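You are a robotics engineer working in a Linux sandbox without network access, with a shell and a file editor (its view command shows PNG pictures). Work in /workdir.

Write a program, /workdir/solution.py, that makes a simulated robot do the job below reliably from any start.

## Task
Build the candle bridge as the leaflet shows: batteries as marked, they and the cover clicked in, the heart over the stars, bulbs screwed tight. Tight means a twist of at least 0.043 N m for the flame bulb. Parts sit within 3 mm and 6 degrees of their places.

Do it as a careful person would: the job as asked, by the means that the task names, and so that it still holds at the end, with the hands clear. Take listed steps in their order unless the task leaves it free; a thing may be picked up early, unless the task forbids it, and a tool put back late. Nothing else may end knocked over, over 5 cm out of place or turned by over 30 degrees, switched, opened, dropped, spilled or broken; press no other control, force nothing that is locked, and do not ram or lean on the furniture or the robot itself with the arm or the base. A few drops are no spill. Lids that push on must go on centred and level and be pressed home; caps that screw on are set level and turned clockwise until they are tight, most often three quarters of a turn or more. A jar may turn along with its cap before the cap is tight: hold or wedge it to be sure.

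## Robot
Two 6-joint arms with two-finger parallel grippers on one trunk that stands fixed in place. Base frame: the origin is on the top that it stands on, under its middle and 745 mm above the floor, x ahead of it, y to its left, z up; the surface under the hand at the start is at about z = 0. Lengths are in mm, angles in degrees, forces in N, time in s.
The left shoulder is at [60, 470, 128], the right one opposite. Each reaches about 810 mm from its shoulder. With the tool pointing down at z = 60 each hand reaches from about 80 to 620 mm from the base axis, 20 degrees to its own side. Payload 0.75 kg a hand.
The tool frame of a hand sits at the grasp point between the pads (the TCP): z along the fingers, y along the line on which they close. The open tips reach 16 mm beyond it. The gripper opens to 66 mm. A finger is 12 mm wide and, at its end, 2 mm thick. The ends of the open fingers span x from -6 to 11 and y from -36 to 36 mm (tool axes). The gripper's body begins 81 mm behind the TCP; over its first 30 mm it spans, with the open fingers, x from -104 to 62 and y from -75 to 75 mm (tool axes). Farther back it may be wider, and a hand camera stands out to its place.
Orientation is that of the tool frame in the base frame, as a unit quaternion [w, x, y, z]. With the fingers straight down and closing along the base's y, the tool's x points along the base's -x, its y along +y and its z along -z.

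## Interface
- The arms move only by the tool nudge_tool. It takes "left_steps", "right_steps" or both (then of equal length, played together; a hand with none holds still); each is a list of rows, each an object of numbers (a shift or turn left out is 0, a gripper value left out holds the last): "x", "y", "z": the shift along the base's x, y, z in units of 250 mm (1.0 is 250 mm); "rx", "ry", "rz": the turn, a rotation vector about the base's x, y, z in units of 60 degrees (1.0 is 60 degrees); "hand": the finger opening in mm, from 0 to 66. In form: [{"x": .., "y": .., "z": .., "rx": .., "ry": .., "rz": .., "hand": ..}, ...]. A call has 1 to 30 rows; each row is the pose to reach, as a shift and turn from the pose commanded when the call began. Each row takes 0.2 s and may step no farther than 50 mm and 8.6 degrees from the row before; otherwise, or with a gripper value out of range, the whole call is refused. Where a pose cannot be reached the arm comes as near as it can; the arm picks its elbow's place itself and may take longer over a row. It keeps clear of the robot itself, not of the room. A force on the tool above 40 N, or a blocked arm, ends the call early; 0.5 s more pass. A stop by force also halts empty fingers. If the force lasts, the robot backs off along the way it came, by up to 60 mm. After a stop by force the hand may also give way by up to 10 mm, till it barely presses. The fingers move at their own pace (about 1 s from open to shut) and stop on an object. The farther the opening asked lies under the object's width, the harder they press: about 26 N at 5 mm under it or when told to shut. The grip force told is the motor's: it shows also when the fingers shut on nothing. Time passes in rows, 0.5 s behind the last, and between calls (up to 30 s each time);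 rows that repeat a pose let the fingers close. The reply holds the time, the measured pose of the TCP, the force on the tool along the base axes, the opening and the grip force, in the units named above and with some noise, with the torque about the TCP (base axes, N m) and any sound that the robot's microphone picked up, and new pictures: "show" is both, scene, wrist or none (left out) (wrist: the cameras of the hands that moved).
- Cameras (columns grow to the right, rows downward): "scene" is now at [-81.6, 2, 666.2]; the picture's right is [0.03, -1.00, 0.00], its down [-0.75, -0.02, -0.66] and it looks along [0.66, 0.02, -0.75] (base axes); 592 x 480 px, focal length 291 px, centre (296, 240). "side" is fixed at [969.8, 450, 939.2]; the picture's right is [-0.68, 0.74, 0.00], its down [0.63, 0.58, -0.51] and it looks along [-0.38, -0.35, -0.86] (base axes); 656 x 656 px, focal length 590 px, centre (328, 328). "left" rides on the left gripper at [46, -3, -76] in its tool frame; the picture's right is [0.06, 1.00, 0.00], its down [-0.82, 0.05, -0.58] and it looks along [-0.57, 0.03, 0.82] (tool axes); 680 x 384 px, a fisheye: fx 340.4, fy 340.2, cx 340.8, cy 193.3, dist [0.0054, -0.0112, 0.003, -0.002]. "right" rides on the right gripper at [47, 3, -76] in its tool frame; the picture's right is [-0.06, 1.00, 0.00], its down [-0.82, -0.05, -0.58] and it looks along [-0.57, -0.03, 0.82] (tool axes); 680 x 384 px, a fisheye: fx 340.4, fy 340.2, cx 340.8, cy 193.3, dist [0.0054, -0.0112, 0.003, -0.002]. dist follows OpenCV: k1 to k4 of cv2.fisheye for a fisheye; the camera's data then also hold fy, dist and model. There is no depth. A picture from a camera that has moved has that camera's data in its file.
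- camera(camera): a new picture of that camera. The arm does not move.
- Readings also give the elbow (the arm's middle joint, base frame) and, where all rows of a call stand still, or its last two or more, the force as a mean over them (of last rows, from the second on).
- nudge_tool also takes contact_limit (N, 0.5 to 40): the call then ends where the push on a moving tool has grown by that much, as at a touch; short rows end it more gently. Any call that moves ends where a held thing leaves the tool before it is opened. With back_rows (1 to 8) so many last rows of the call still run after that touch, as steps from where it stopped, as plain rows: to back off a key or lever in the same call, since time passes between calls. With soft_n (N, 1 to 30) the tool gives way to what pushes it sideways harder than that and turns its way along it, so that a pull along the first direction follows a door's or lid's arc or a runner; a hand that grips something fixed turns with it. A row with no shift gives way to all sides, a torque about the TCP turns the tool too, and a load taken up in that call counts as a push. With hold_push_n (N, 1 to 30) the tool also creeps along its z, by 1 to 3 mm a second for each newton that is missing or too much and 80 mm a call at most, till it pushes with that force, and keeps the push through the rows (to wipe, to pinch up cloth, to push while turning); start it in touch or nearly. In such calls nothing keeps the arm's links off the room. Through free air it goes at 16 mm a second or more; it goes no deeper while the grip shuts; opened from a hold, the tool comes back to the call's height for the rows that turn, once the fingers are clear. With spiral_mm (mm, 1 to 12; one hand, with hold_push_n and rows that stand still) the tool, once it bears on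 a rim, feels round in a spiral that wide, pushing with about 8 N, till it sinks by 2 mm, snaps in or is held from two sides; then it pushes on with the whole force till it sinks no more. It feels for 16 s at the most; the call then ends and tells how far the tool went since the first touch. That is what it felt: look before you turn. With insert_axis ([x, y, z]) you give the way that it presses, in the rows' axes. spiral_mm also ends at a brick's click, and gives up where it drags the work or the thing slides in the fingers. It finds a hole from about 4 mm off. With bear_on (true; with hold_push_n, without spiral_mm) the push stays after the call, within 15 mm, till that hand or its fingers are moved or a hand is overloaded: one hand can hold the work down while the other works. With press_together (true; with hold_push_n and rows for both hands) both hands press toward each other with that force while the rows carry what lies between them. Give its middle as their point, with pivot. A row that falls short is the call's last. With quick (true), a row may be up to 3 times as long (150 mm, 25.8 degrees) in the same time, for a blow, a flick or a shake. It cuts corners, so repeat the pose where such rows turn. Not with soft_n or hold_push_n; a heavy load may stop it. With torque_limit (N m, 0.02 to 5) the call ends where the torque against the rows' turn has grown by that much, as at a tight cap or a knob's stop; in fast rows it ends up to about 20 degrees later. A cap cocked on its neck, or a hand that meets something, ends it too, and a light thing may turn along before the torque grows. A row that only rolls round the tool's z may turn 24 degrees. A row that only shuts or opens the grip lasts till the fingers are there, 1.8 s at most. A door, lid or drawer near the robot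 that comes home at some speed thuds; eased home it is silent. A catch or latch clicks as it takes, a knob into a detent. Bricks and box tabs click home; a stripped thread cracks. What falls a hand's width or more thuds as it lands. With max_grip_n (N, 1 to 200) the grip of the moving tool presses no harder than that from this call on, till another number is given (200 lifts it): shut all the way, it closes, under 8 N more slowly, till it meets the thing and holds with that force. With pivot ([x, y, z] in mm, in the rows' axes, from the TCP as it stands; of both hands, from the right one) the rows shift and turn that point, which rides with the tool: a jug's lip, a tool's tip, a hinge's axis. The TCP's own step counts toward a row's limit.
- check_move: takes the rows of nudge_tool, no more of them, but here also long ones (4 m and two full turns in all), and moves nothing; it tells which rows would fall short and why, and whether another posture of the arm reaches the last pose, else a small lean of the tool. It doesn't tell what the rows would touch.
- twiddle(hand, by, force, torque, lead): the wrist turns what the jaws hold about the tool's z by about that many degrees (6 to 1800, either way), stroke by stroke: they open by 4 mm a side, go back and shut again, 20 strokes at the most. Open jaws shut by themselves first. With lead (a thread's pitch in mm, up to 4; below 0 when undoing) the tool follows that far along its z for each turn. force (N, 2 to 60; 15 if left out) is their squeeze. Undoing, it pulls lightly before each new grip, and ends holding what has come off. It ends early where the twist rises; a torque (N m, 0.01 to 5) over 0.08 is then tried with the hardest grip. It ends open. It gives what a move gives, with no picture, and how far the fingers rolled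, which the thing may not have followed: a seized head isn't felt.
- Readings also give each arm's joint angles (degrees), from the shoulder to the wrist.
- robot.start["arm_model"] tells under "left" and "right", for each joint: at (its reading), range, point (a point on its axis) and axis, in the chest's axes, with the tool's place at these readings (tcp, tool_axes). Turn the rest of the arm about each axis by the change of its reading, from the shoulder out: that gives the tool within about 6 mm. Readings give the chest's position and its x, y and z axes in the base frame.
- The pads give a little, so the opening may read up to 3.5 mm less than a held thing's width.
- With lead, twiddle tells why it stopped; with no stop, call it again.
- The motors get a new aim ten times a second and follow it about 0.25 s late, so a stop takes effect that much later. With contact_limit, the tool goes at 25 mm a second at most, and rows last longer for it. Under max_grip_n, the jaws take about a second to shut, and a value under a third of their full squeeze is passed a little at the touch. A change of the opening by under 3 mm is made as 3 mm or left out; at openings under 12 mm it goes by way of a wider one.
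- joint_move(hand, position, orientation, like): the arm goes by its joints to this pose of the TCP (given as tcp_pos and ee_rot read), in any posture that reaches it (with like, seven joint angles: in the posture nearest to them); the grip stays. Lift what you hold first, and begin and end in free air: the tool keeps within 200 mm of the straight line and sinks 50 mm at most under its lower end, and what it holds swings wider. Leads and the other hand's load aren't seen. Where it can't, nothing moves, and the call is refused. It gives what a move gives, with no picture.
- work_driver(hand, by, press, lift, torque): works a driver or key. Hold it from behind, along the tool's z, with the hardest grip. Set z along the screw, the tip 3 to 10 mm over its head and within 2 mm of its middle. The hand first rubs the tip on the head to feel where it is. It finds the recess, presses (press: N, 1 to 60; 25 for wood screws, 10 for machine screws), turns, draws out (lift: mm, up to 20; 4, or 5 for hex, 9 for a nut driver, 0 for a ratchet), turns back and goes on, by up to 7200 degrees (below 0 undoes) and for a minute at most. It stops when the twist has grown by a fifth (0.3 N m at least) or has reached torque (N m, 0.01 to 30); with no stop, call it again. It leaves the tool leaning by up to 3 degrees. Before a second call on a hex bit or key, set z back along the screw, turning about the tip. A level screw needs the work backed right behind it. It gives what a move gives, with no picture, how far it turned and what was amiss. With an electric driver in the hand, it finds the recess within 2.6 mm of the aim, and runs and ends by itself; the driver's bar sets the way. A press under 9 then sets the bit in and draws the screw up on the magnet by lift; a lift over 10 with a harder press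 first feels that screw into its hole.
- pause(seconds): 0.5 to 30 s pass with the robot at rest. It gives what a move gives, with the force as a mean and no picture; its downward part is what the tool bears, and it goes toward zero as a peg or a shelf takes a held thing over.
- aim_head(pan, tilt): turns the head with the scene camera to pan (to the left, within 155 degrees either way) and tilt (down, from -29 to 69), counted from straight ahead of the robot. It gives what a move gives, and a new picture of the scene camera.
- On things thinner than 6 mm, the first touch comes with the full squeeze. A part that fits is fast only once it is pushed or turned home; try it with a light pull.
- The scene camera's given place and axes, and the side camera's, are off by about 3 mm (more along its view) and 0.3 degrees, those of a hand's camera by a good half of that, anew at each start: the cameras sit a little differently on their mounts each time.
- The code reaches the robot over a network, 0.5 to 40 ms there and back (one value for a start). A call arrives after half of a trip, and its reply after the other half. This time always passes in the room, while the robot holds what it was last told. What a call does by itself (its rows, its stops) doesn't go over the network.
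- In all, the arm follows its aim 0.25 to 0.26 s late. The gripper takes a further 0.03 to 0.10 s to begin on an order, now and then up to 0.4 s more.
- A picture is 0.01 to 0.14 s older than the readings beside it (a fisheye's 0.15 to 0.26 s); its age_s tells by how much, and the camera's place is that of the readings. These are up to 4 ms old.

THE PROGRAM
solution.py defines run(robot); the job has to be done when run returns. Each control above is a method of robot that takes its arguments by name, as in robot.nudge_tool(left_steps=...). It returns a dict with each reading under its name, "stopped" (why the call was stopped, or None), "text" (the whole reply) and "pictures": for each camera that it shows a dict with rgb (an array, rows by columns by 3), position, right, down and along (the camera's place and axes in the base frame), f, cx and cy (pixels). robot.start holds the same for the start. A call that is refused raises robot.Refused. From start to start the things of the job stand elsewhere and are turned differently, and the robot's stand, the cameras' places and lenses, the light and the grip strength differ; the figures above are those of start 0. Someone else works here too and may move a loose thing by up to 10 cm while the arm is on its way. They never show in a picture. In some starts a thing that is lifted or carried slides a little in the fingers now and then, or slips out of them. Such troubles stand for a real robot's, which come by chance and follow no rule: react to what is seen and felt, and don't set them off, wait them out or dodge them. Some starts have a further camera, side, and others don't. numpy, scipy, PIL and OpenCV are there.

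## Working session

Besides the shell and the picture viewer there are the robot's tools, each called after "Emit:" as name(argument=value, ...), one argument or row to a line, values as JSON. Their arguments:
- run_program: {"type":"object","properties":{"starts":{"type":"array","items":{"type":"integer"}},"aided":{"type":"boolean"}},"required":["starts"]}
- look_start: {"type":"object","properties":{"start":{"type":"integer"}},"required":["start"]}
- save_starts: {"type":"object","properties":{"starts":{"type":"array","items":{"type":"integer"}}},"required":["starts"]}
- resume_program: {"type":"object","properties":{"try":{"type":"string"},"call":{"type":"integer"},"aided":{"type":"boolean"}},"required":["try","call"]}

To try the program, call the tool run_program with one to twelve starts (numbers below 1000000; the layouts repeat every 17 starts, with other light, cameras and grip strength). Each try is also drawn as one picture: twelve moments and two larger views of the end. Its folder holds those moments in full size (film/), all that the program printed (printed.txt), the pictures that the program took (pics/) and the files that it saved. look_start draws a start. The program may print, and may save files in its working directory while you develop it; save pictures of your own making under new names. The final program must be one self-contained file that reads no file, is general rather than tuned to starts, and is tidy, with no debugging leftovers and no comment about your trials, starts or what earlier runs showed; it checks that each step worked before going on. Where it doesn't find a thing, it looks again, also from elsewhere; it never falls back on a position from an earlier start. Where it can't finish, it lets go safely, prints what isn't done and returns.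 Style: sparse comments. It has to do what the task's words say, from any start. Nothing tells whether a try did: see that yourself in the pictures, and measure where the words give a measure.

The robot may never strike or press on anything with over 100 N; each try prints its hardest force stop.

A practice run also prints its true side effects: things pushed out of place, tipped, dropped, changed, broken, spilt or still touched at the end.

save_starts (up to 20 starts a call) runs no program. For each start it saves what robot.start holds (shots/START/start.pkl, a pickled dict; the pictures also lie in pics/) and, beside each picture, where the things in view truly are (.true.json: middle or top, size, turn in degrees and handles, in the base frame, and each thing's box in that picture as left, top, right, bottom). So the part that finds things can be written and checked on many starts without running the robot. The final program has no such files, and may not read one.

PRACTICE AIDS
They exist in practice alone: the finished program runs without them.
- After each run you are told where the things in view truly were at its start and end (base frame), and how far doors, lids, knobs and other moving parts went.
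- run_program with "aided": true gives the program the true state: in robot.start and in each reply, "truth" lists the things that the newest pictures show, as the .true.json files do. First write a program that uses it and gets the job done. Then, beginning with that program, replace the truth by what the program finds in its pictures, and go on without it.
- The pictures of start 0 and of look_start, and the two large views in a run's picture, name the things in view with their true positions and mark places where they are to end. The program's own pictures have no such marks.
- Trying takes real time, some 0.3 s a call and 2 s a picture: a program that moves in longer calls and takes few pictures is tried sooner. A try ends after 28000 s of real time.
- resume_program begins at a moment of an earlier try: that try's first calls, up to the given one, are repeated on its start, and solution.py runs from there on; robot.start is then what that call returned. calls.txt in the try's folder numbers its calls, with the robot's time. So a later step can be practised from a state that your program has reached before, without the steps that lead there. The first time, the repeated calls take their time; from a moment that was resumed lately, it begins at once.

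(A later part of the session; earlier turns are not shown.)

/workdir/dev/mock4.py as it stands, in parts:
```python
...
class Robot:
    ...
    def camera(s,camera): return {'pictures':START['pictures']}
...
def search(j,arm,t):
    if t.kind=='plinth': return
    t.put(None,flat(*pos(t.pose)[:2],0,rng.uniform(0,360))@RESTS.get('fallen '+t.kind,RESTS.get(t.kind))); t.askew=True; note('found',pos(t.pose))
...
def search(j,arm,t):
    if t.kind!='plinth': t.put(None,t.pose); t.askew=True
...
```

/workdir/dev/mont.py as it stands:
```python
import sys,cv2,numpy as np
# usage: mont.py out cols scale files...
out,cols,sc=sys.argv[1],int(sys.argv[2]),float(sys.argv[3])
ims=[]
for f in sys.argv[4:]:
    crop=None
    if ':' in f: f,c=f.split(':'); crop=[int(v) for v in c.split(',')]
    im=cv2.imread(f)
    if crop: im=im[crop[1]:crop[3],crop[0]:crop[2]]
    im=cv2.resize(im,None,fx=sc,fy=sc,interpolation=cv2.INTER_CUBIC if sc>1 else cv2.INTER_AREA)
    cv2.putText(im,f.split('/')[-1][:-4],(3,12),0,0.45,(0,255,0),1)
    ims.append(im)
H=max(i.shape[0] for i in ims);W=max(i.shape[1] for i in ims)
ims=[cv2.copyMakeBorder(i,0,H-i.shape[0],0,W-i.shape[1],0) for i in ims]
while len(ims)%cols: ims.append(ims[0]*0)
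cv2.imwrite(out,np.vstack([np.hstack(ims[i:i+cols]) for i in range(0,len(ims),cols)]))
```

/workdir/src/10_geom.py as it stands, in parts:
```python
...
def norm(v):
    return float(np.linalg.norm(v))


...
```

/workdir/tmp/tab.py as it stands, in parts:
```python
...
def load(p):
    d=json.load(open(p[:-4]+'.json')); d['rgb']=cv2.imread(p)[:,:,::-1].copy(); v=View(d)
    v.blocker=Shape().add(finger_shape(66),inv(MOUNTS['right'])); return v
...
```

View /workdir/tmp/end_a.png

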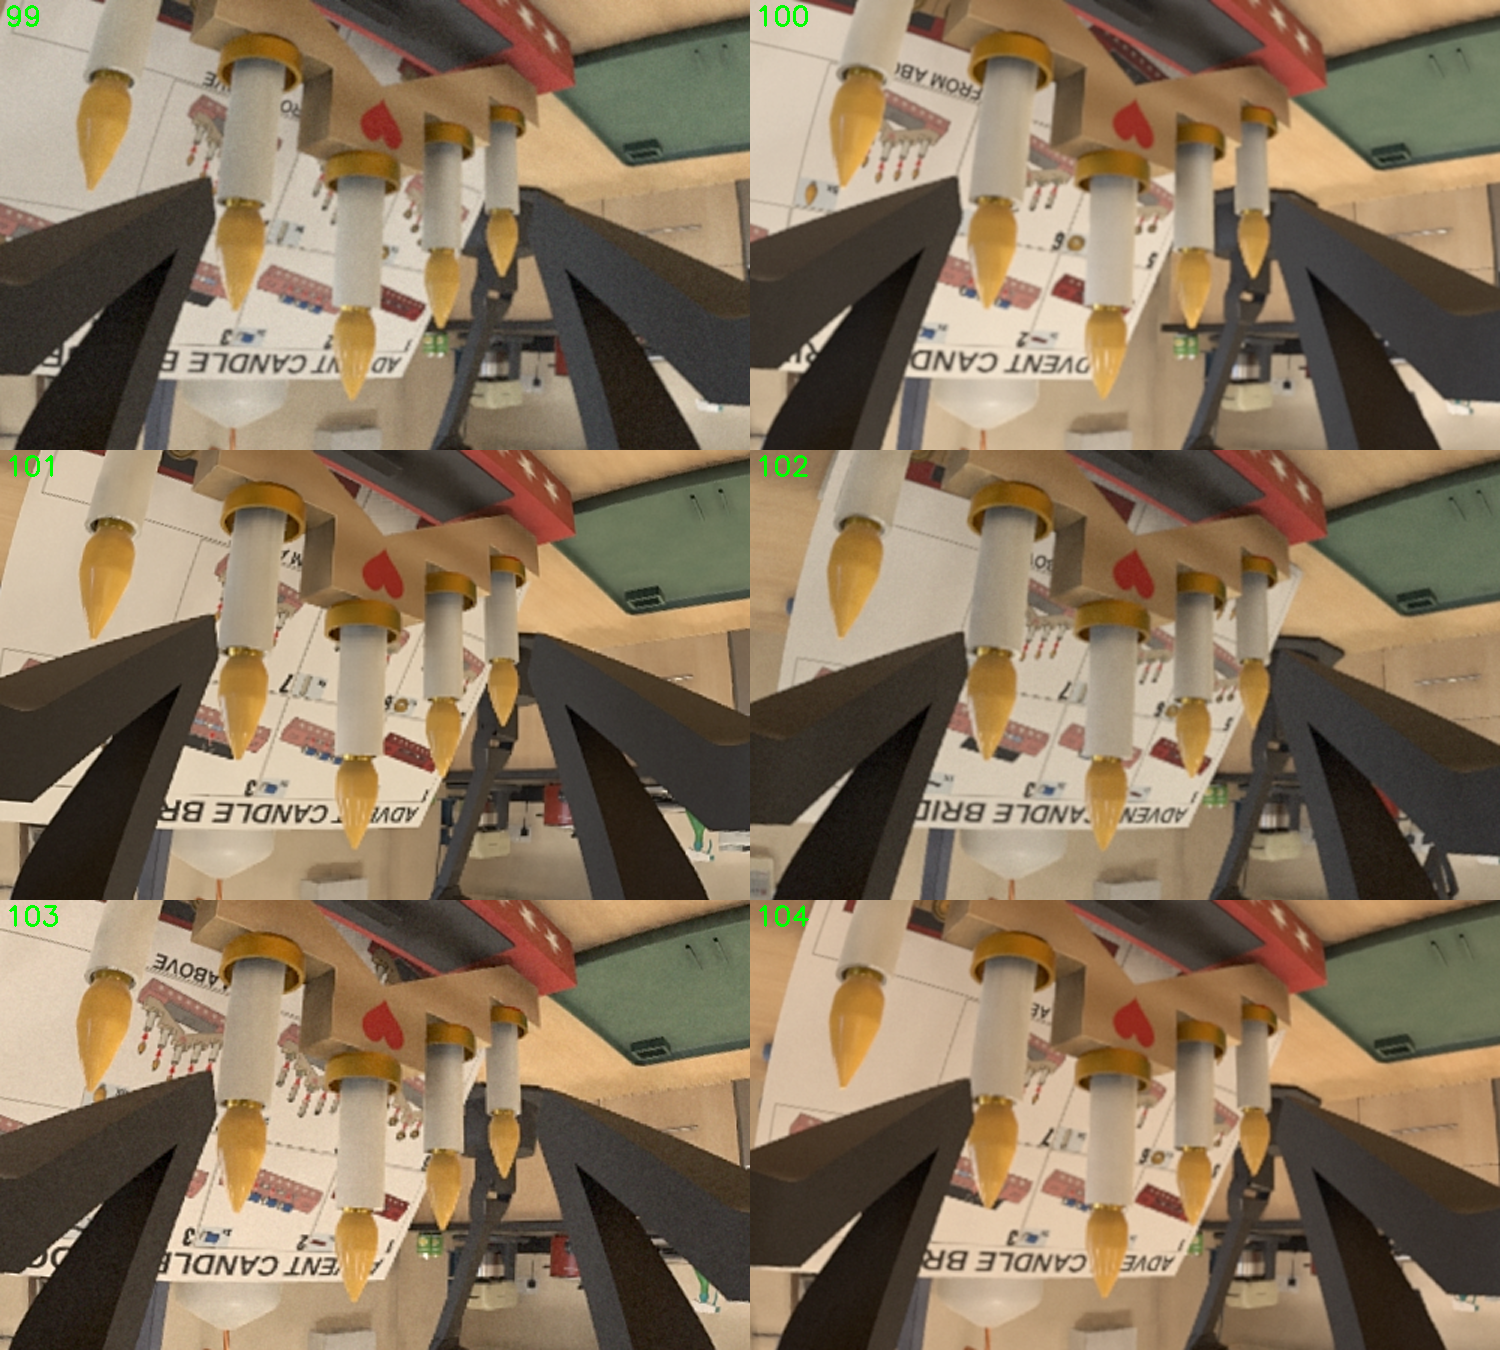

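View /workdir/tmp/end_b.png

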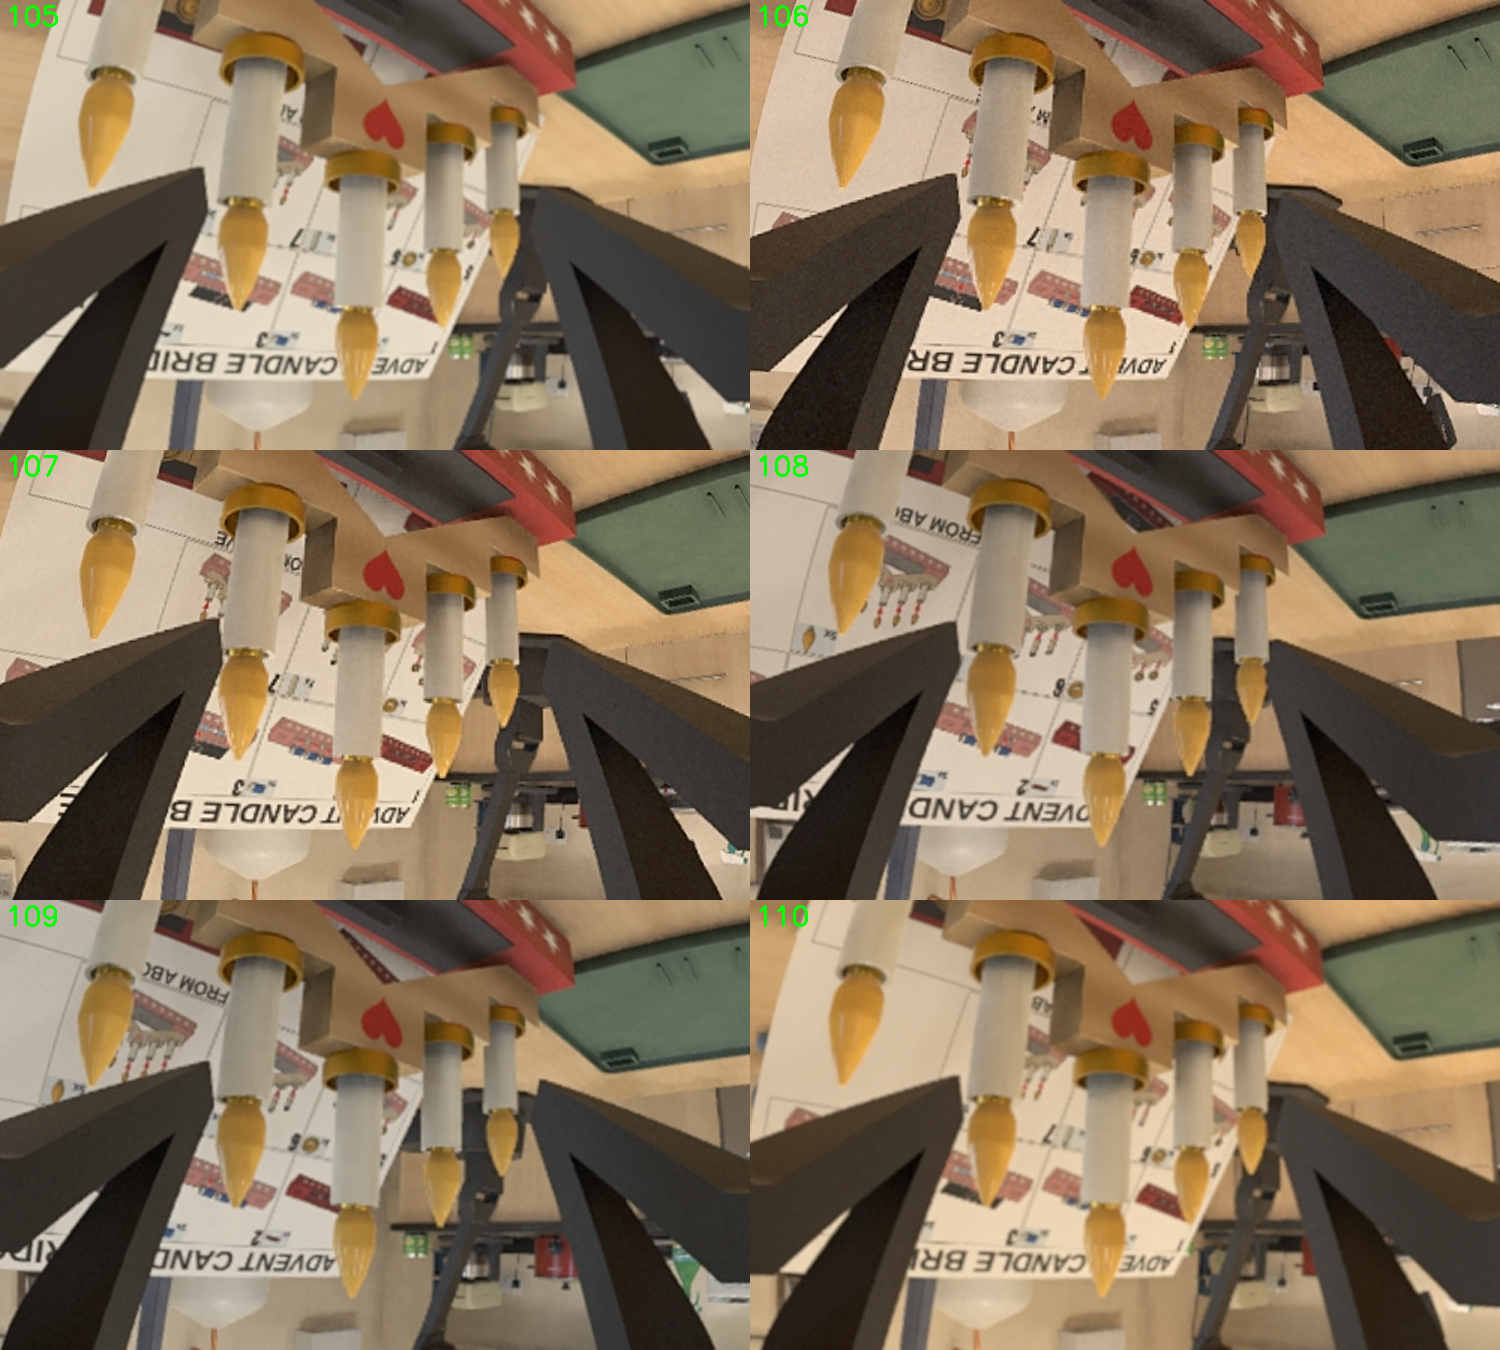

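```bash
cd /workdir; head -3 runs/045_start106/calls.txt; grep -v "nudge_tool$\|joint_move$\|camera$\|aim_head$" runs/045_start106/calls.txt | head; sed -n 8,60p runs/045_start106/calls.txt | tr '\n' ';'; echo; ls runs/045_start106/pics | grep png | sort -n | head -16 | tr '\n' ' '; echo; ls runs/045_start106/film; python3 - <<'E'
import glob,re,json,numpy as np
def num(f): return int(re.findall(r'(\d+)_[a-z]+\.json',f)[0])
fs=sorted(glob.glob('/workdir/runs/045_start109/pics/*.json'),key=num)
print(json.load(open(fs[-1])).keys())
out=[]
for f in fs:
    if num(f)>1150:
        j=json.load(open(f)); out.append('%s:%s'%(f.split('/')[-1][:6],','.join('%.0f'%v for v in j['position'])))
print(' '.join(out))
E
```

```text
1 0.8 s joint_move
2 1.5 s joint_move
3 2.8 s nudge_tool
8 9.0 s camera;9 10.2 s aim_head;10 16.5 s nudge_tool;11 16.5 s camera;12 19.6 s nudge_tool;13 19.6 s camera;14 21.5 s nudge_tool;15 22.6 s nudge_tool;16 23.7 s nudge_tool;17 25.4 s nudge_tool;18 26.5 s nudge_tool;19 27.6 s nudge_tool;20 28.8 s nudge_tool;21 29.9 s nudge_tool;22 31.0 s nudge_tool;23 32.1 s nudge_tool;24 33.8 s nudge_tool;25 35.9 s nudge_tool;26 35.9 s camera;27 37.9 s nudge_tool;28 38.6 s joint_move;29 39.3 s joint_move;30 41.2 s nudge_tool;31 42.0 s joint_move;32 42.1 s camera;33 47.7 s nudge_tool;34 47.8 s camera;35 50.1 s nudge_tool;36 50.9 s joint_move;37 52.1 s nudge_tool;38 53.9 s nudge_tool;39 56.6 s nudge_tool;40 58.3 s nudge_tool;41 58.3 s camera;42 64.6 s nudge_tool;43 64.6 s camera;44 69.7 s nudge_tool;45 74.2 s nudge_tool;46 74.9 s nudge_tool;47 81.0 s nudge_tool;48 81.0 s camera;49 82.9 s nudge_tool;50 82.9 s camera;51 84.5 s nudge_tool;52 85.6 s nudge_tool;53 87.5 s nudge_tool;54 88.6 s nudge_tool;55 89.7 s nudge_tool;56 90.8 s nudge_tool;57 92.0 s nudge_tool;58 93.1 s nudge_tool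;59 94.2 s nudge_tool;60 95.7 s nudge_tool;
000_left.png 000_right.png 000_scene.png 000_side.png 005_left.png 009_right.png 010_scene.png 013_left.png 015_left.png 031_left.png 038_left.png 041_left.png 049_left.png 052_left.png 060_right.png 062_right.png 
00_0s.png
01_75s.png
02_128s.png
03_251s.png
04_396s.png
05_673s.png
06_830s.png
07_1136s.png
08_1399s.png
09_1912s.png
10_2234s.png
11_2481s.png
dict_keys(['position', 'right', 'down', 'along', 'f', 'cx', 'cy', 'fy', 'dist', 'model', 'age_s'])
1158_l:343,82,284 1181_l:344,81,279 1207_l:343,79,276 1236_l:471,477,218 1238_l:456,459,130 1245_l:466,461,125 1248_l:311,72,325 1250_l:314,73,290 1265_l:504,211,226 1270_r:286,-78,333 1275_r:373,16,282 1292_r:333,31,289 1297_r:368,13,287 1318_r:366,14,290 1343_r:366,14,279 1405_r:350,21,294 1427_r:292,-71,327 1433_r:379,17,284 1455_r:374,18,286 1479_l:533,482,220 1481_l:536,464,140 1489_l:542,464,138 1492_l:316,136,371 1494_l:318,114,342 1506_l:504,224,228 1510_l:299,123,368 1515_l:353,21,306 1544_l:377,44,310 1549_l:351,26,312 1573_l:351,28,316 1598_l:349,26,314 1630_l:352,26,320 1659_l:506,223,225 1661_l:504,224,228 1663_l:506,223,230 1665_l:504,224,228 1667_l:506,223,231
```

```bash
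cd /workdir; python3 dev/mont.py tmp/m.png 2 1 runs/045_start106/pics/031_left.png runs/045_start106/pics/038_left.png runs/045_start109/pics/1343_right.png runs/045_start109/pics/1405_right.png runs/045_start109/pics/1427_right.png runs/045_start109/pics/1433_right.png; python3 - <<'E'
import json
for n in ('013','015','031','038','041'):
    j=json.load(open(f'/workdir/runs/045_start106/pics/{n}_left.json')); print(n,j['position'])
E
grep -n camera runs/045_start109/calls.txt | tail -32 | cut -d: -f2 | tr '\n' ';'; echo; sed -n 1270,1375p runs/045_start109/calls.txt | awk '{printf "%s %s %s;", $1,$2,substr($4,1,1)}'
```

```text
013 [467.0, 135.1, 193.7]
015 [498.8, 142.9, 115.2]
031 [505.1, 126.5, 104.9]
038 [494.1, 126.9, 110.8]
041 [350.8, 111.3, 109.9]
1175 2069.2 s camera;1178 2078.3 s camera;1180 2081.2 s camera;1195 2109.2 s camera;1200 2125.3 s camera;1205 2138.9 s camera;1221 2163.4 s camera;1226 2175.8 s camera;1247 2213.2 s camera;1271 2255.7 s camera;1333 2333.1 s camera;1355 2371.4 s camera;1360 2385.7 s camera;1382 2411.7 s camera;1406 2449.3 s camera;1408 2451.8 s camera;1416 2464.6 s camera;1419 2473.1 s camera;1421 2476.0 s camera;1433 2500.5 s camera;1436 2509.7 s camera;1441 2524.2 s camera;1470 2562.5 s camera;1475 2575.6 s camera;1499 2617.7 s camera;1523 2658.9 s camera;1555 2700.0 s camera;1584 2745.9 s camera;1586 2750.6 s camera;1588 2754.3 s camera;1590 2757.8 s camera;1592 2760.8 s camera;
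1270 2255.7 n;1271 2255.7 c;1272 2258.1 n;1273 2259.3 n;1274 2260.4 n;1275 2261.6 n;1276 2262.7 n;1277 2263.8 n;1278 2265.0 n;1279 2266.2 n;1280 2267.3 n;1281 2268.4 n;1282 2270.2 n;1283 2271.7 n;1284 2273.1 n;1285 2274.4 n;1286 2275.8 n;1287 2276.7 n;1288 2277.8 n;1289 2278.7 n;1290 2279.7 n;1291 2280.6 n;1292 2281.9 n;1293 2283.3 n;1294 2284.6 n;1295 2286.0 n;1296 2286.9 n;1297 2287.9 n;1298 2288.8 n;1299 2289.8 n;1300 2290.7 n;1301 2292.1 n;1302 2293.0 n;1303 2294.0 n;1304 2294.9 n;1305 2295.9 n;1306 2296.8 n;1307 2298.2 n;1308 2300.0 n;1309 2301.5 n;1310 2302.4 n;1311 2303.6 n;1312 2304.5 n;1313 2305.5 n;1314 2306.9 n;1315 2308.4 n;1316 2309.2 j;1317 2310.1 n;1318 2311.1 n;1319 2312.0 n;1320 2313.0 n;1321 2314.3 n;1322 2315.7 n;1323 2316.6 n;1324 2317.6 n;1325 2318.5 n;1326 2319.5 n;1327 2320.4 n;1328 2321.2 j;1329 2323.1 n;1330 2327.8 n;1331 2332.3 n;1332 2333.1 n;1333 2333.1 c;1334 2335.4 n;1335 2336.6 n;1336 2337.7 n;1337 2338.9 n;1338 2340.0 n;1339 2341.2 n;1340 2342.3 n;1341 2343.4 n;1342 2344.6 n;1343 2345.7 n;1344 2348.3 n;1345 2349.0 j;1346 2351.3 n;1347 2352.1 j;1348 2354.2 n;1349 2356.4 n;1350 2358.6 n;1351 2363.6 n;1352 2368.2 n;1353 2369.3 n;1354 2371.3 n;1355 2371.4 c;1356 2375.8 n;1357 2378.4 n;1358 2380.9 n;1359 2385.7 n;1360 2385.7 c;1361 2388.2 n;1362 2389.3 n;1363 2390.4 n;1364 2391.6 n;1365 2392.7 n;1366 2393.9 n;1367 2395.0 n;1368 2396.2 n;1369 2397.3 n;1370 2398.5 n;1371 2400.4 n;1372 2402.0 n;1373 2403.3 n;1374 2404.3 n;1375 2405.2 n;
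```

View /workdir/tmp/m.png

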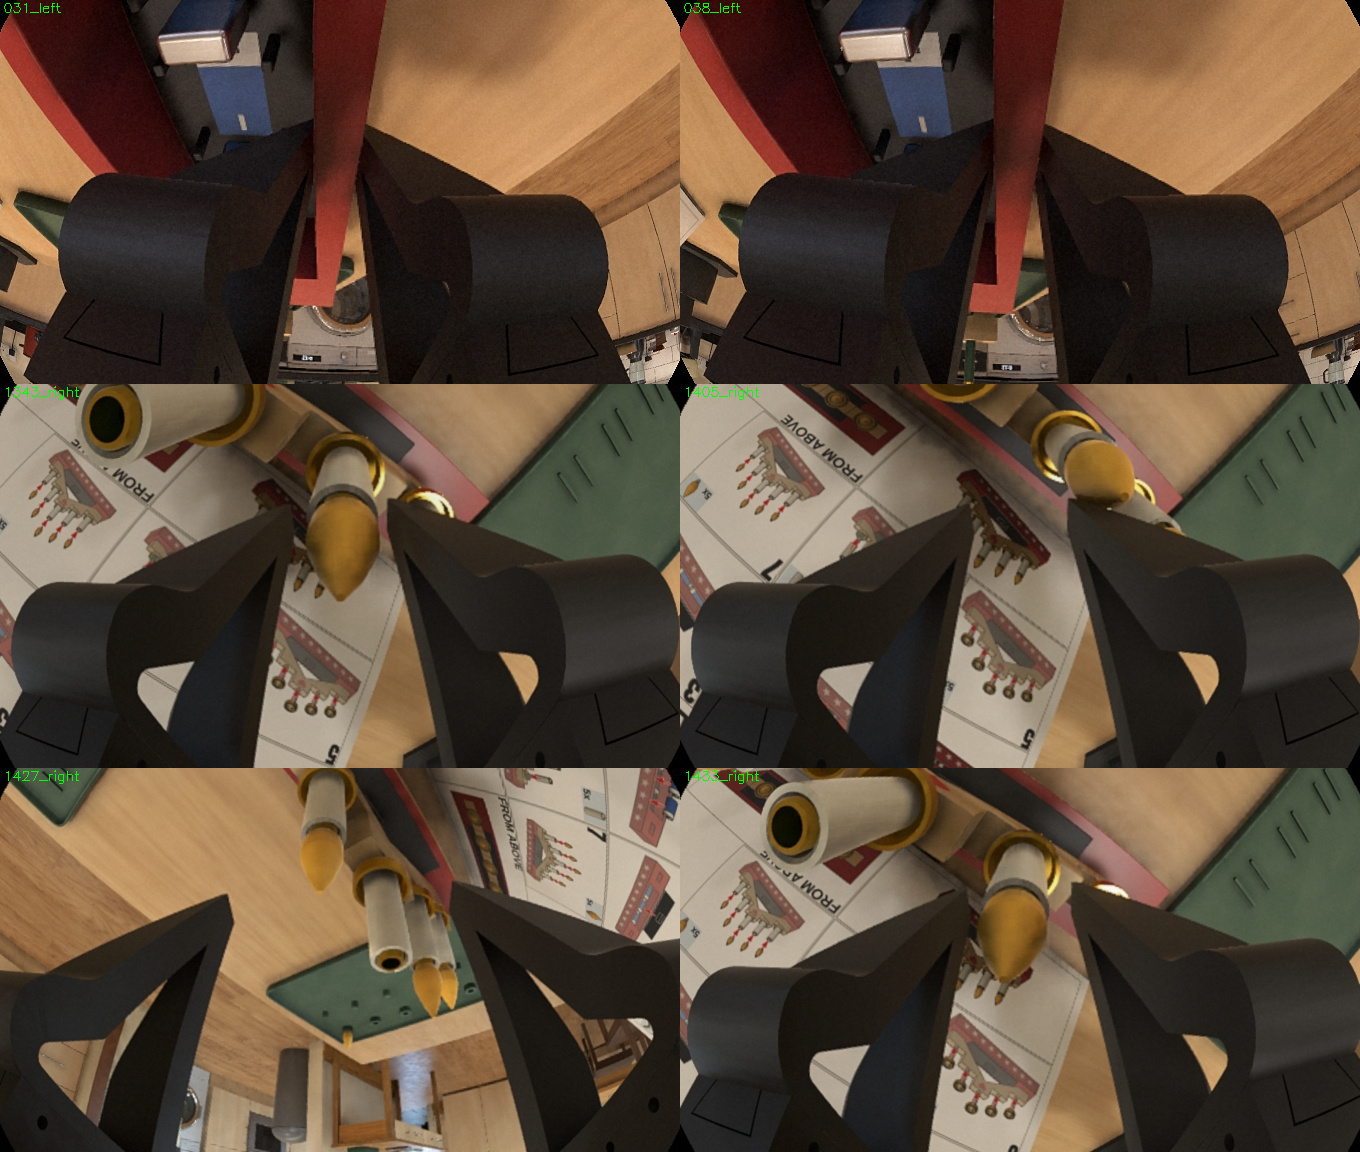

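```bash
cd /workdir; cat > tmp/q.py <<'E'
import glob,re,numpy as np
rows=[]
for f in sorted(glob.glob('/workdir/runs/03[148]_start*/notes.txt')):
    step=None;start=None;cur=None
    for l in open(f):
        if l.startswith('STEP'): step=l[5:].strip()
        m=re.match(r'(\d+) bear \S+ (\w) \[([^\]]*)\]',l)
        if m and step and step.startswith('tight'):
            start=np.array(m.group(3).split(),float); cur=[0,0,f.split('/')[-2],step,m.group(2),int(m.group(1)),0,'']; rows.append(cur); continue
        if ' fingers ' in l: start=None
        m=re.match(r'(\d+) roll (\S+) twist (\S+) \[([^\]]*)\] (\S+)(.*)',l)
        if m and start is not None:
            d=np.array(m.group(4).split(),float)-start
            cur[0]=max(cur[0],np.linalg.norm(d[:2])); cur[1]=max(cur[1],abs(d[2])); cur[6]+=1; cur[7]+=m.group(6).strip()[:60]
print(len(rows))
a=np.array([r[:2] for r in rows]); print(np.percentile(a,[50,90,99,99.7,100],axis=0).round(1))
for r in sorted(rows,key=lambda r:-max(r[0],r[1]))[:12]: print([round(v,1) if isinstance(v,float) else v for v in r])
print('stopped',[r for r in rows if r[7]][:5])
E
python3 tmp/q.py; for d in runs/04[15]_start*; do python3 - $d <<'E'
import sys
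L=[l.split() for l in open(sys.argv[1]+'/calls.txt')]
# rest in mid-stroke: a joint_move followed by a short nudge
k=[L[i][0] for i in range(700,len(L)-3) if L[i][3]=='joint_move' and L[i+1][3]=='nudge_tool' and float(L[i+1][1])-float(L[i][1])<1.05]
print(sys.argv[1].split('_start')[1],k,end='; ')
E
done
```

```text
659
[[2.1 1.4]
 [4.  2.5]
 [5.8 3.9]
 [6.9 4.7]
 [8.1 5.3]]
[np.float64(8.1), np.float64(1.1), '038_start63', 'tightening bulb 2', 'l', 491, 8, '']
[np.float64(8.0), np.float64(2.4), '038_start71', 'tightening bulb 3', 'l', 714, 17, '']
[np.float64(6.9), np.float64(1.5), '038_start70', 'tightening bulb 2', 'r', 522, 8, '']
[np.float64(6.5), np.float64(0.7), '038_start74', 'tightening bulb 3', 'l', 604, 12, '']
[np.float64(5.9), np.float64(1.5), '031_start41', 'tightening bulb 4', 'l', 1033, 6, '']
[np.float64(5.8), np.float64(0.7), '038_start74', 'tightening bulb 2', 'l', 516, 13, '']
[np.float64(5.8), np.float64(3.3), '034_start60', 'tightening bulb 1', 'r', 879, 35, '']
[np.float64(5.7), np.float64(1.7), '031_start36', 'tightening bulb 5', 'l', 688, 6, '']
[np.float64(5.7), np.float64(1.0), '034_start52', 'tightening bulb 3', 'l', 1271, 10, '']
[np.float64(5.6), np.float64(1.6), '034_start51', 'tightening bulb 4', 'l', 964, 6, '']
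[np.float64(5.4), np.float64(3.0), '034_start54', 'tightening bulb 2', 'l', 1077, 6, '']
[np.float64(5.4), np.float64(0.9), '031_start48', 'tightening bulb 3', 'l', 1277, 6, '']
stopped []
87 []; 88 []; 89 []; 90 []; 91 []; 92 []; 93 []; 94 []; 95 []; 96 []; 97 []; 98 []; 100 []; 101 []; 102 []; 103 []; 104 []; 105 []; 106 []; 107 []; 108 []; 109 ['1316']; 110 []; 99 []; 
```

```bash
cd /workdir; cat > solution.py <<'E'
import cv2
def run(robot):
    print(robot.start['text'][:1500]); print(robot.start.get('stopped'))
    for cam in ('right', 'scene'):
        cv2.imwrite('probe_%s.png' % cam, robot.camera(camera=cam)['pictures'][cam]['rgb'][:, :, ::-1])
E
```

```text
(no output)
```

Emit:
resume_program(
  try="045_start109",
  call=1315,
)

```text
start 109: the program ran to its end; ended at 2309 s after 2 calls; force stops 0; side effects: bridge bulb2 is still touched; picture: runs/046_start109/film.png
truly, at the start (base frame, mm): candle plinth middle [501.0, 65.0, 21.0], turned 90.0 degrees; stepped arch middle [470.0, -340.0, 101.0], turned -180.0 degrees; drip ring middle [602.0, 318.0, 10.0], turned 92.0 degrees; candle sleeve middle [599.0, 393.0, 37.0], turned 92.0 degrees; drip ring middle [538.0, 316.0, 10.0], turned 92.0 degrees; candle sleeve middle [535.0, 391.0, 37.0], turned 92.0 degrees; drip ring middle [474.0, 314.0, 10.0], turned 92.0 degrees; candle sleeve middle [471.0, 389.0, 37.0], turned 92.0 degrees; drip ring middle [410.0, 311.0, 10.0], turned 92.0 degrees; candle sleeve middle [407.0, 386.0, 37.0], turned 92.0 degrees; drip ring middle [346.0, 309.0, 10.0], turned 92.0 degrees; candle sleeve middle [343.0, 384.0, 37.0], turned 92.0 degrees; blue battery middle [586.0, -180.0, 17.0], turned 90.0 degrees; blue battery middle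 [516.0, -180.0, 17.0], turned 90.0 degrees; blue battery middle [446.0, -180.0, 17.0], turned 90.0 degrees; battery cover middle [470.0, -263.0, 15.0], turned -180.0 degrees
truly, at the end (base frame, mm): candle plinth middle [327.0, 59.0, 21.0], turned 90.0 degrees; stepped arch middle [328.0, 58.0, 121.0], turned 90.0 degrees; drip ring middle [329.0, 58.0, 153.0], turned 68.0 degrees; candle sleeve middle [329.0, 59.0, 183.0], turned 24.0 degrees; drip ring middle [327.0, -2.0, 118.0], turned 57.0 degrees; candle sleeve middle [328.0, -1.0, 148.0], turned -34.0 degrees; drip ring middle [328.0, 117.0, 118.0], turned 81.0 degrees; candle sleeve middle [328.0, 118.0, 148.0], turned 22.0 degrees; drip ring middle [327.0, -61.0, 83.0], turned 27.0 degrees; candle sleeve middle [327.0, -61.0, 113.0], turned 21.0 degrees; drip ring middle [329.0, 178.0, 83.0], turned 68.0 degrees; candle sleeve middle [329.0, 179.0, 113.0], turned 20.0 degrees; blue battery middle [328.0, 120.0, 21.0], turned 90.0 degrees; blue battery middle [327.0, 59.0, 21.0], turned 90.0 degrees; blue battery middle [327.0, -2.0, 21.0], turned 90.0 degrees; battery cover middle [327.0, 59.0, 48.0], turned 89.0 degrees
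t: 2308.4
left_tcp_pos: [297.2, 512.8, 303.2]
left_ee_rot: [-0.013, -0.001, 1.0, -0.004]
left_wrist_force: [0.2, -1.2, 0.4]
left_torque: [-0.02, 0.02, -0.01]
left_opening: 65.8
left_gripper_force: 0.0
left_joint angles: [-10.4, -19.6, 0.0, 95.7, 0.2, 105.5, -10.3]
left_elbow: [16.0, 462.0, 430.9]
right_tcp_pos: [318.9, -4.4, 207.6]
right_ee_rot: [-0.009, 0.344, 0.939, 0.025]
right_wrist_force: [-8.3, -14.3, -6.3]
right_torque: [0.16, -0.11, -0.01]
right_opening: 0.0
right_gripper_force: 0.0
right_joint angles: [60.4, 39.2, 0.0, 34.4, 1.5, 103.8, 101.0]
right_elbow: [177.0, -265.0, 323.3]
right joints allow a turn about the tool's z of: [70.0, -270.0]
chest position: [-0.0, 0.2, 128.1]
chest axes: [[1.0, 0.0, 0.0], [0.0, 1.0, 0.0], [0.0, 0.0, 1.0]]
head pan, tilt: [-0.1, 48.0]
stopped in row 2 (right hand): the held thing left the tool; the commanded pose is now the measured one
stopped in row 2 (right hand): the held thing left the tool; the commanded pose is now the measured one
```

```bash
cd /workdir; cp old/solution_045.py solution.py; ls runs/046*
```

```text
calls.txt
film
film.png
pics
printed.txt
probe_right.png
probe_scene.png
solution.py
```

```bash
cd /workdir; cmp solution.py old/solution_045.py && echo restored; python3 dev/mont.py tmp/m.png 1 1.6 runs/046_start109/probe_right.png; sed -n 1225,1272p runs/045_start109/calls.txt | awk '{printf "%s %s %s;", $1,$2,substr($4,1,1)}'
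```

```text
restored
1225 2175.8 n;1226 2175.8 c;1227 2178.2 n;1228 2179.3 n;1229 2180.5 n;1230 2182.4 n;1231 2184.0 n;1232 2186.3 n;1233 2188.7 n;1234 2191.0 n;1235 2192.0 n;1236 2192.9 n;1237 2193.9 n;1238 2194.8 n;1239 2195.8 n;1240 2198.1 n;1241 2200.5 n;1242 2201.2 j;1243 2203.2 n;1244 2207.7 n;1245 2212.4 n;1246 2213.1 n;1247 2213.2 c;1248 2215.6 n;1249 2216.8 n;1250 2217.9 n;1251 2219.0 n;1252 2220.2 n;1253 2221.3 n;1254 2222.5 n;1255 2223.6 n;1256 2224.8 n;1257 2225.9 n;1258 2228.9 n;1259 2230.4 n;1260 2232.8 n;1261 2235.1 n;1262 2237.5 n;1263 2239.8 n;1264 2242.2 n;1265 2243.5 n;1266 2244.3 j;1267 2245.6 n;1268 2250.4 n;1269 2254.9 n;1270 2255.7 n;1271 2255.7 c;1272 2258.1 n;
```

View /workdir/tmp/m.png

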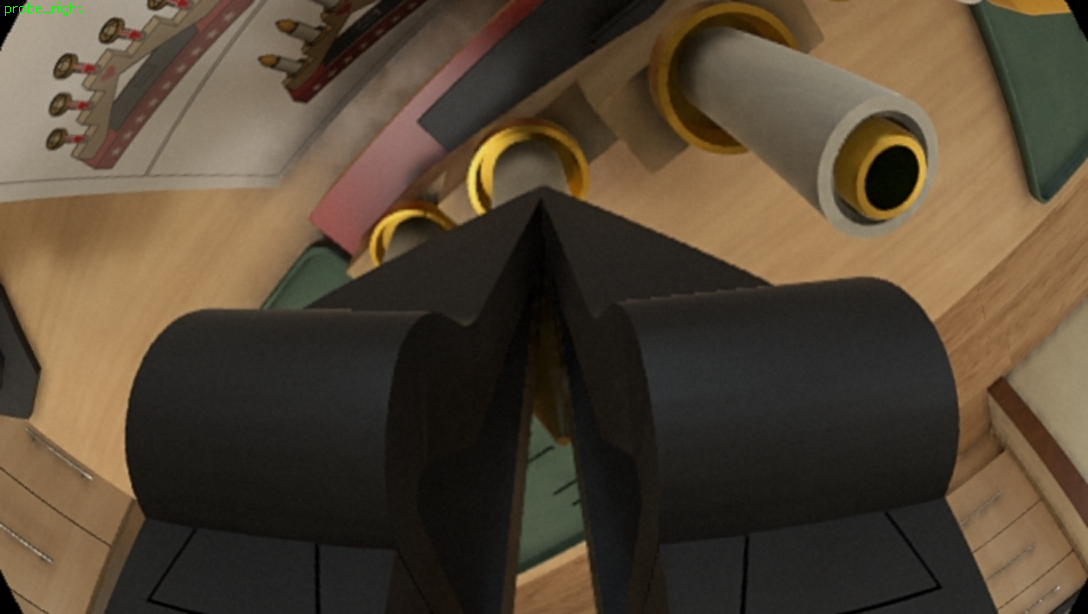

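```bash
cd /workdir; python3 - <<'E'
import glob,re,json,numpy as np
def num(f): return int(re.findall(r'(\d+)_[a-z]+\.json',f)[0])
for s,a,b in ((104,130,330),(107,60,190),(107,480,600)):
    fs=sorted(glob.glob(f'/workdir/runs/045_start{s}/pics/*.json'),key=num)
    out=[]
    for f in fs:
        if a<num(f)<b:
            j=json.load(open(f)); out.append('%s:%s'%(f.split('/')[-1][:5],','.join('%.0f'%v for v in j['position'])))
    print(s,' '.join(out))
E
```

```text
104 136_r:322,-11,149 140_r:591,-301,160 142_r:590,-276,107 158_r:324,21,137 160_r:325,34,120 172_r:324,10,120 177_r:533,-344,363 179_r:533,-226,185 181_r:544,-240,127 197_l:500,194,229 201_l:501,193,229 203_l:382,303,244 214_l:381,303,244 234_l:380,304,245 239_r:532,-341,361 245_r:436,-191,235 251_r:533,-341,365 253_r:562,-339,229 257_r:534,-340,364 259_r:561,-341,230 263_r:533,-341,366 265_r:560,-341,232 276_l:380,304,248 281_l:380,304,248 293_l:380,304,249 301_l:380,305,249 308_l:500,196,228 312_l:283,310,179 314_l:307,351,133 324_l:306,350,127 327_l:318,202,300 329_l:313,190,260
107 061_r:310,-54,168 063_r:308,-49,141 077_r:307,-50,152 080_r:526,-238,192 083_r:530,-239,136 100_r:438,-234,283 103_r:463,-219,189 105_r:526,-241,197 108_r:526,-241,137 117_r:310,2,162 119_r:312,4,136 140_r:311,-1,144 143_r:600,-306,161 146_r:600,-265,116 155_r:313,34,139 157_r:313,42,120 177_r:311,26,126 181_r:545,-344,364 184_r:537,-225,185 186_r:543,-240,129
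107 483_l:281,88,354 485_l:285,81,324 506_l:501,184,230 510_l:300,395,232 512_l:311,394,173 520_l:310,395,168 522_l:303,196,341 524_l:300,185,294 546_l:499,182,233 549_l:365,392,232 551_l:318,394,140 566_l:338,392,136 570_l:316,46,296 572_l:312,19,260 588_l:500,186,230 591_l:427,389,230 593_l:438,388,171
```

```bash
cd /workdir; p=runs/045_start104/pics; python3 dev/mont.py tmp/m.png 2 1 $p/251_right.png $p/253_right.png $p/257_right.png $p/259_right.png $p/263_right.png $p/265_right.png runs/045_start107/pics/591_left.png runs/045_start107/pics/593_left.png; grep -n "fit<sight<need" runs/03[14]_start*/notes.txt | wc -l; python3 - <<'E'
import glob,re,numpy as np
v=[]
for f in sorted(glob.glob('/workdir/runs/03[1489]_start*/notes.txt')):
    step=None;prev=''
    for l in open(f):
        if l.startswith('STEP'): step=l[5:].strip()
        if step=='arch' and 'fit<sight<need' in l and 'travel<grasp' in prev:
            m=re.search(r'(\d+)/(\d+)(?: wk (\S+))?',l); v.append((round(int(m[1])/int(m[2]),2),m[3],f.split('/')[-2]))
        prev=l
print(sorted(v)[:14],len(v))
E
sed -n '/^class Fit/,$p' src/30_view.py
```

```text
1680
class Fit:
    """Fits a shape to a view. The columns of `slack` are the one-sigma twists that its pose may take."""

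    def __init__(self, view, shape, pose, slack, camera=True, search=True):
        self.view, self.shape, self.prior = view, shape, pose
        self.doubt = view.doubt if camera else np.zeros((6, 0))
        self.k = self.doubt.shape[1]
        self.slack = slack
        self.basis = np.c_[-lever(pos(pose) - pos(view.pose)) @ self.doubt, slack]
        self.z = np.zeros(self.basis.shape[1])
        self.information = np.zeros((len(self.z),) * 2)
        self.seen = self.matched = self.weakest = 0
        best = None
        for z in self._starts() if search else [self.z]:
            self.z = z
            for reach in (7, 5, 3.5, 2.5, 2.5):
                self._refine(reach)
            merit = self.matched - .4 * self.seen - self.z @ self.z
            if best is None or merit > best[0]:
                best = merit, self.z, self.information, self.seen, self.matched, self.weakest
        _, self.z, self.information, self.seen, self.matched, self.weakest = best
        self.camera, self.pose = self._poses(self.z)
        self.share = self.matched / max(self.seen, 1)

    def _poses(self, z):
        return (twisted(self.view.pose, self.doubt @ z[:self.k]), twisted(self.prior, self.slack @ z[self.k:]))

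    def _edges(self, z, everywhere=False):
        camera, pose = self._poses(z)
        T = inv(camera) @ pose
        p, out, kind = self.shape.edges(pos(inv(T)))
        q, out = carry(T, p), out @ T[:3, :3].T
        keep = self.view.inside(self.view.pixels(q), -30) if everywhere else self.view.clear(q)
        q, out, kind = q[keep], out[keep], kind[keep]
        R = camera[:3, :3]
        arm = (q - pos(T)) @ R.T
        basis = np.c_[-lever(pos(pose) - pos(camera)) @ self.doubt, self.slack]
        moves = basis[None, :3] + np.cross(basis[3:].T[None] * RAD, arm[:, None]).transpose(0, 2, 1)
        return q, out, kind, np.einsum('ji,njk->nik', R, moves)

    def _starts(self):
        """Promising poses from a random search over the prior, narrowed in rounds."""
        view, rng = self.view, np.random.default_rng(0)
        q, out, kind, moves = self._edges(self.z, everywhere=True)
        if len(q) < 6:
            return [self.z]
        pick = rng.permutation(len(q))[:220]
        q, out, kind, moves = q[pick], out[pick], kind[pick], moves[pick]
        uv, mix = view.pixels(q), MIXES[np.where(kind == ANY, LIGHT, kind)]
        normal = unit(view.pixels(q + .2 * out) - uv)
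        grid = np.stack(np.meshgrid(np.arange(0, view.rgb.shape[1], 4.), np.arange(0, view.rgb.shape[0], 4.)), -1)
        rays = view.rays(grid.reshape(-1, 2)) @ view.pose[:3, :3]
        usable = view.clear(rays * np.median(np.linalg.norm(q, axis=1))).reshape(grid.shape[:2]).astype(np.float32)
        sensitivity = (view.pixels(q[:, None] + .02 * moves.transpose(0, 2, 1)) - uv[:, None]) / .02
        gain, axes = np.linalg.eigh(np.einsum('nia,nja->ij', sensitivity, sensitivity) / len(q))
        gain = np.sqrt(np.maximum(gain, 1e-9))
        if gain.max() < 1.5:
            return [self.z]

        def score(zs, blur):
            p = view.pixels(q + np.einsum('nik,sk->sni', moves, zs))
            gx, gy = (np.einsum('snc,nc->sn', view.sample(g, p), mix) for g in view.slopes(blur))
            rise = -(gx * normal[:, 0] + gy * normal[:, 1])
            rise = np.where(kind == ANY, abs(rise), rise)
            rise = np.clip((rise - .6 * abs(gx * normal[:, 1] - gy * normal[:, 0])) / .3, 0, 1)
            ok = view.sample(usable, p / 4) * view.inside(p)
            return (rise * ok + .25 * (1 - ok)).mean(1) - .004 * (zs * zs).sum(1)

        live = gain > .7
        zs = (rng.normal(size=(int(np.clip(60 * gain.max(), 300, 3000)), len(gain))) * 1.3 * live) @ axes.T
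        starts = zs[:0]
        for blur, step in ((5., 7.), (5., 5.), (3., 3.5), (3., 2.5), (1.5, 2.), (1.5, 0.)):
            if blur > gain.max() and step:
                continue
            order = np.argsort(-score(zs, blur))
            starts = []
            for z in zs[order[:400]]:
                if len(starts) < 12 and all(norm((z - s) @ axes * gain) > 3 + step for s in starts):
                    starts.append(z)
            noise = rng.normal(size=(70 * len(starts), len(gain))) * np.minimum(step / gain, .8) * live
            zs = np.vstack([starts, np.repeat(starts, 70, 0) + noise @ axes.T])
        return starts[:3]

    def _offsets(self, q, out, kind, reach):
        """How far out (px) the picture's edge lies from each model point, and how sure that is."""
        view = self.view
        t = np.arange(-reach - 4, reach + 4.1, .5)
        uv = view.pixels(q[:, None] + out[:, None] * (view.mm_per_px(q)[:, None] * t)[..., None])
        slope = -gaussian_filter1d(view.sample(view.log, uv), 1.5, axis=1, order=1) * 8
        rise = np.where(kind[:, None] == ANY, .5 * np.linalg.norm(slope, axis=2),
                        np.einsum('ntc,nc->nt', slope, MIXES[kind]))
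        peak = (rise[:, 8:-8] >= rise[:, 7:-9]) & (rise[:, 8:-8] >= rise[:, 9:-7])
        merit = np.minimum(rise[:, 8:-8], .5) * peak * np.exp(-.5 * (t[8:-8] / reach) ** 2)
        rows, i = np.arange(len(q)), merit.argmax(1) + 8
        strength = np.where(merit.max(1) > 0, rise[rows, i], 0)

        # The edge lies where the colour changes fastest between the colours on its two sides.
        colour = view.sample(view.rgb, uv)
        change = unit(colour[rows, i + 5] - colour[rows, i - 5])
        steep = gaussian_filter1d(np.einsum('ntc,nc->nt', colour, change), 2., order=1)
        i = i - 3 + steep[rows[:, None], i[:, None] + np.arange(-3, 4)].argmax(1)
        a, b, c = steep[rows, i - 1], steep[rows, i], steep[rows, i + 1]
        offset = t[i] + .25 * np.clip((a - c) / np.minimum(a - 2 * b + c, -1e-6), -1, 1)
        return offset, np.clip((strength - .05) / .1, 0, 1)

    def _refine(self, reach):
        q, out, kind, moves = self._edges(self.z)
        self.seen, self.matched = len(q), 0
        if len(q) < 4:
            return
        offset, sure = self._offsets(q, out, kind, reach)
        J = np.einsum('ni,nik->nk', out, moves) / self.view.mm_per_px(q)[:, None]
        step, spread = np.zeros(len(self.z)), reach / 4
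        for _ in range(6):
            miss = offset - J @ step
            weight = sure / (1 + (miss / spread) ** 2) ** 2 / (1.5 * spread) ** 2
            self.information = J.T @ (weight[:, None] * J)
            step = np.linalg.solve(self.information + np.eye(len(step)), J.T @ (weight * offset) - self.z)
        self.z = self.z + step
        miss = abs(offset - J @ step)
        good = (sure > .3) & (miss < 1.2)
        self.matched = int(good.sum())
        # The share of matches among the edges that face the direction which is worst borne out.
        facing = (out @ self.view.pose[:3, :3].T @ spokes(Z, 16).T) ** 4
        self.weakest = ((good @ facing + .5) / (facing.sum(0) + 1)).min()

    def spread(self):
        """The one-sigma twists that remain of the pose as the camera sees it."""
        return self.basis @ np.linalg.cholesky(np.linalg.inv(self.information + np.eye(len(self.z))))

    def lining(self):
        """The picture's colours just inside the fitted edges."""
        q, out, _, _ = self._edges(self.z)
        return self.view.sample(self.view.log, self.view.pixels(q - 2 * out)[None]) if len(q) else np.zeros((1, 3))

    def extent(self):
        """On how many separate spots of the picture the fitted edges fall."""
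        return len(np.unique(self.view.pixels(self._edges(self.z)[0]) // 2, axis=0))

    def good(self, share=.55, count=20):
        return self.share >= share and self.matched >= count


def slack(shift=0., rise=0., tilt=0., spin=0.):
    """Twists for a thing that stands on a level surface."""
    return np.diag([shift, shift, rise, tilt, tilt, spin])
Traceback (most recent call last):
  File "<stdin>", line 10, in <module>
TypeError: '<' not supported between instances of 'str' and 'NoneType'
```

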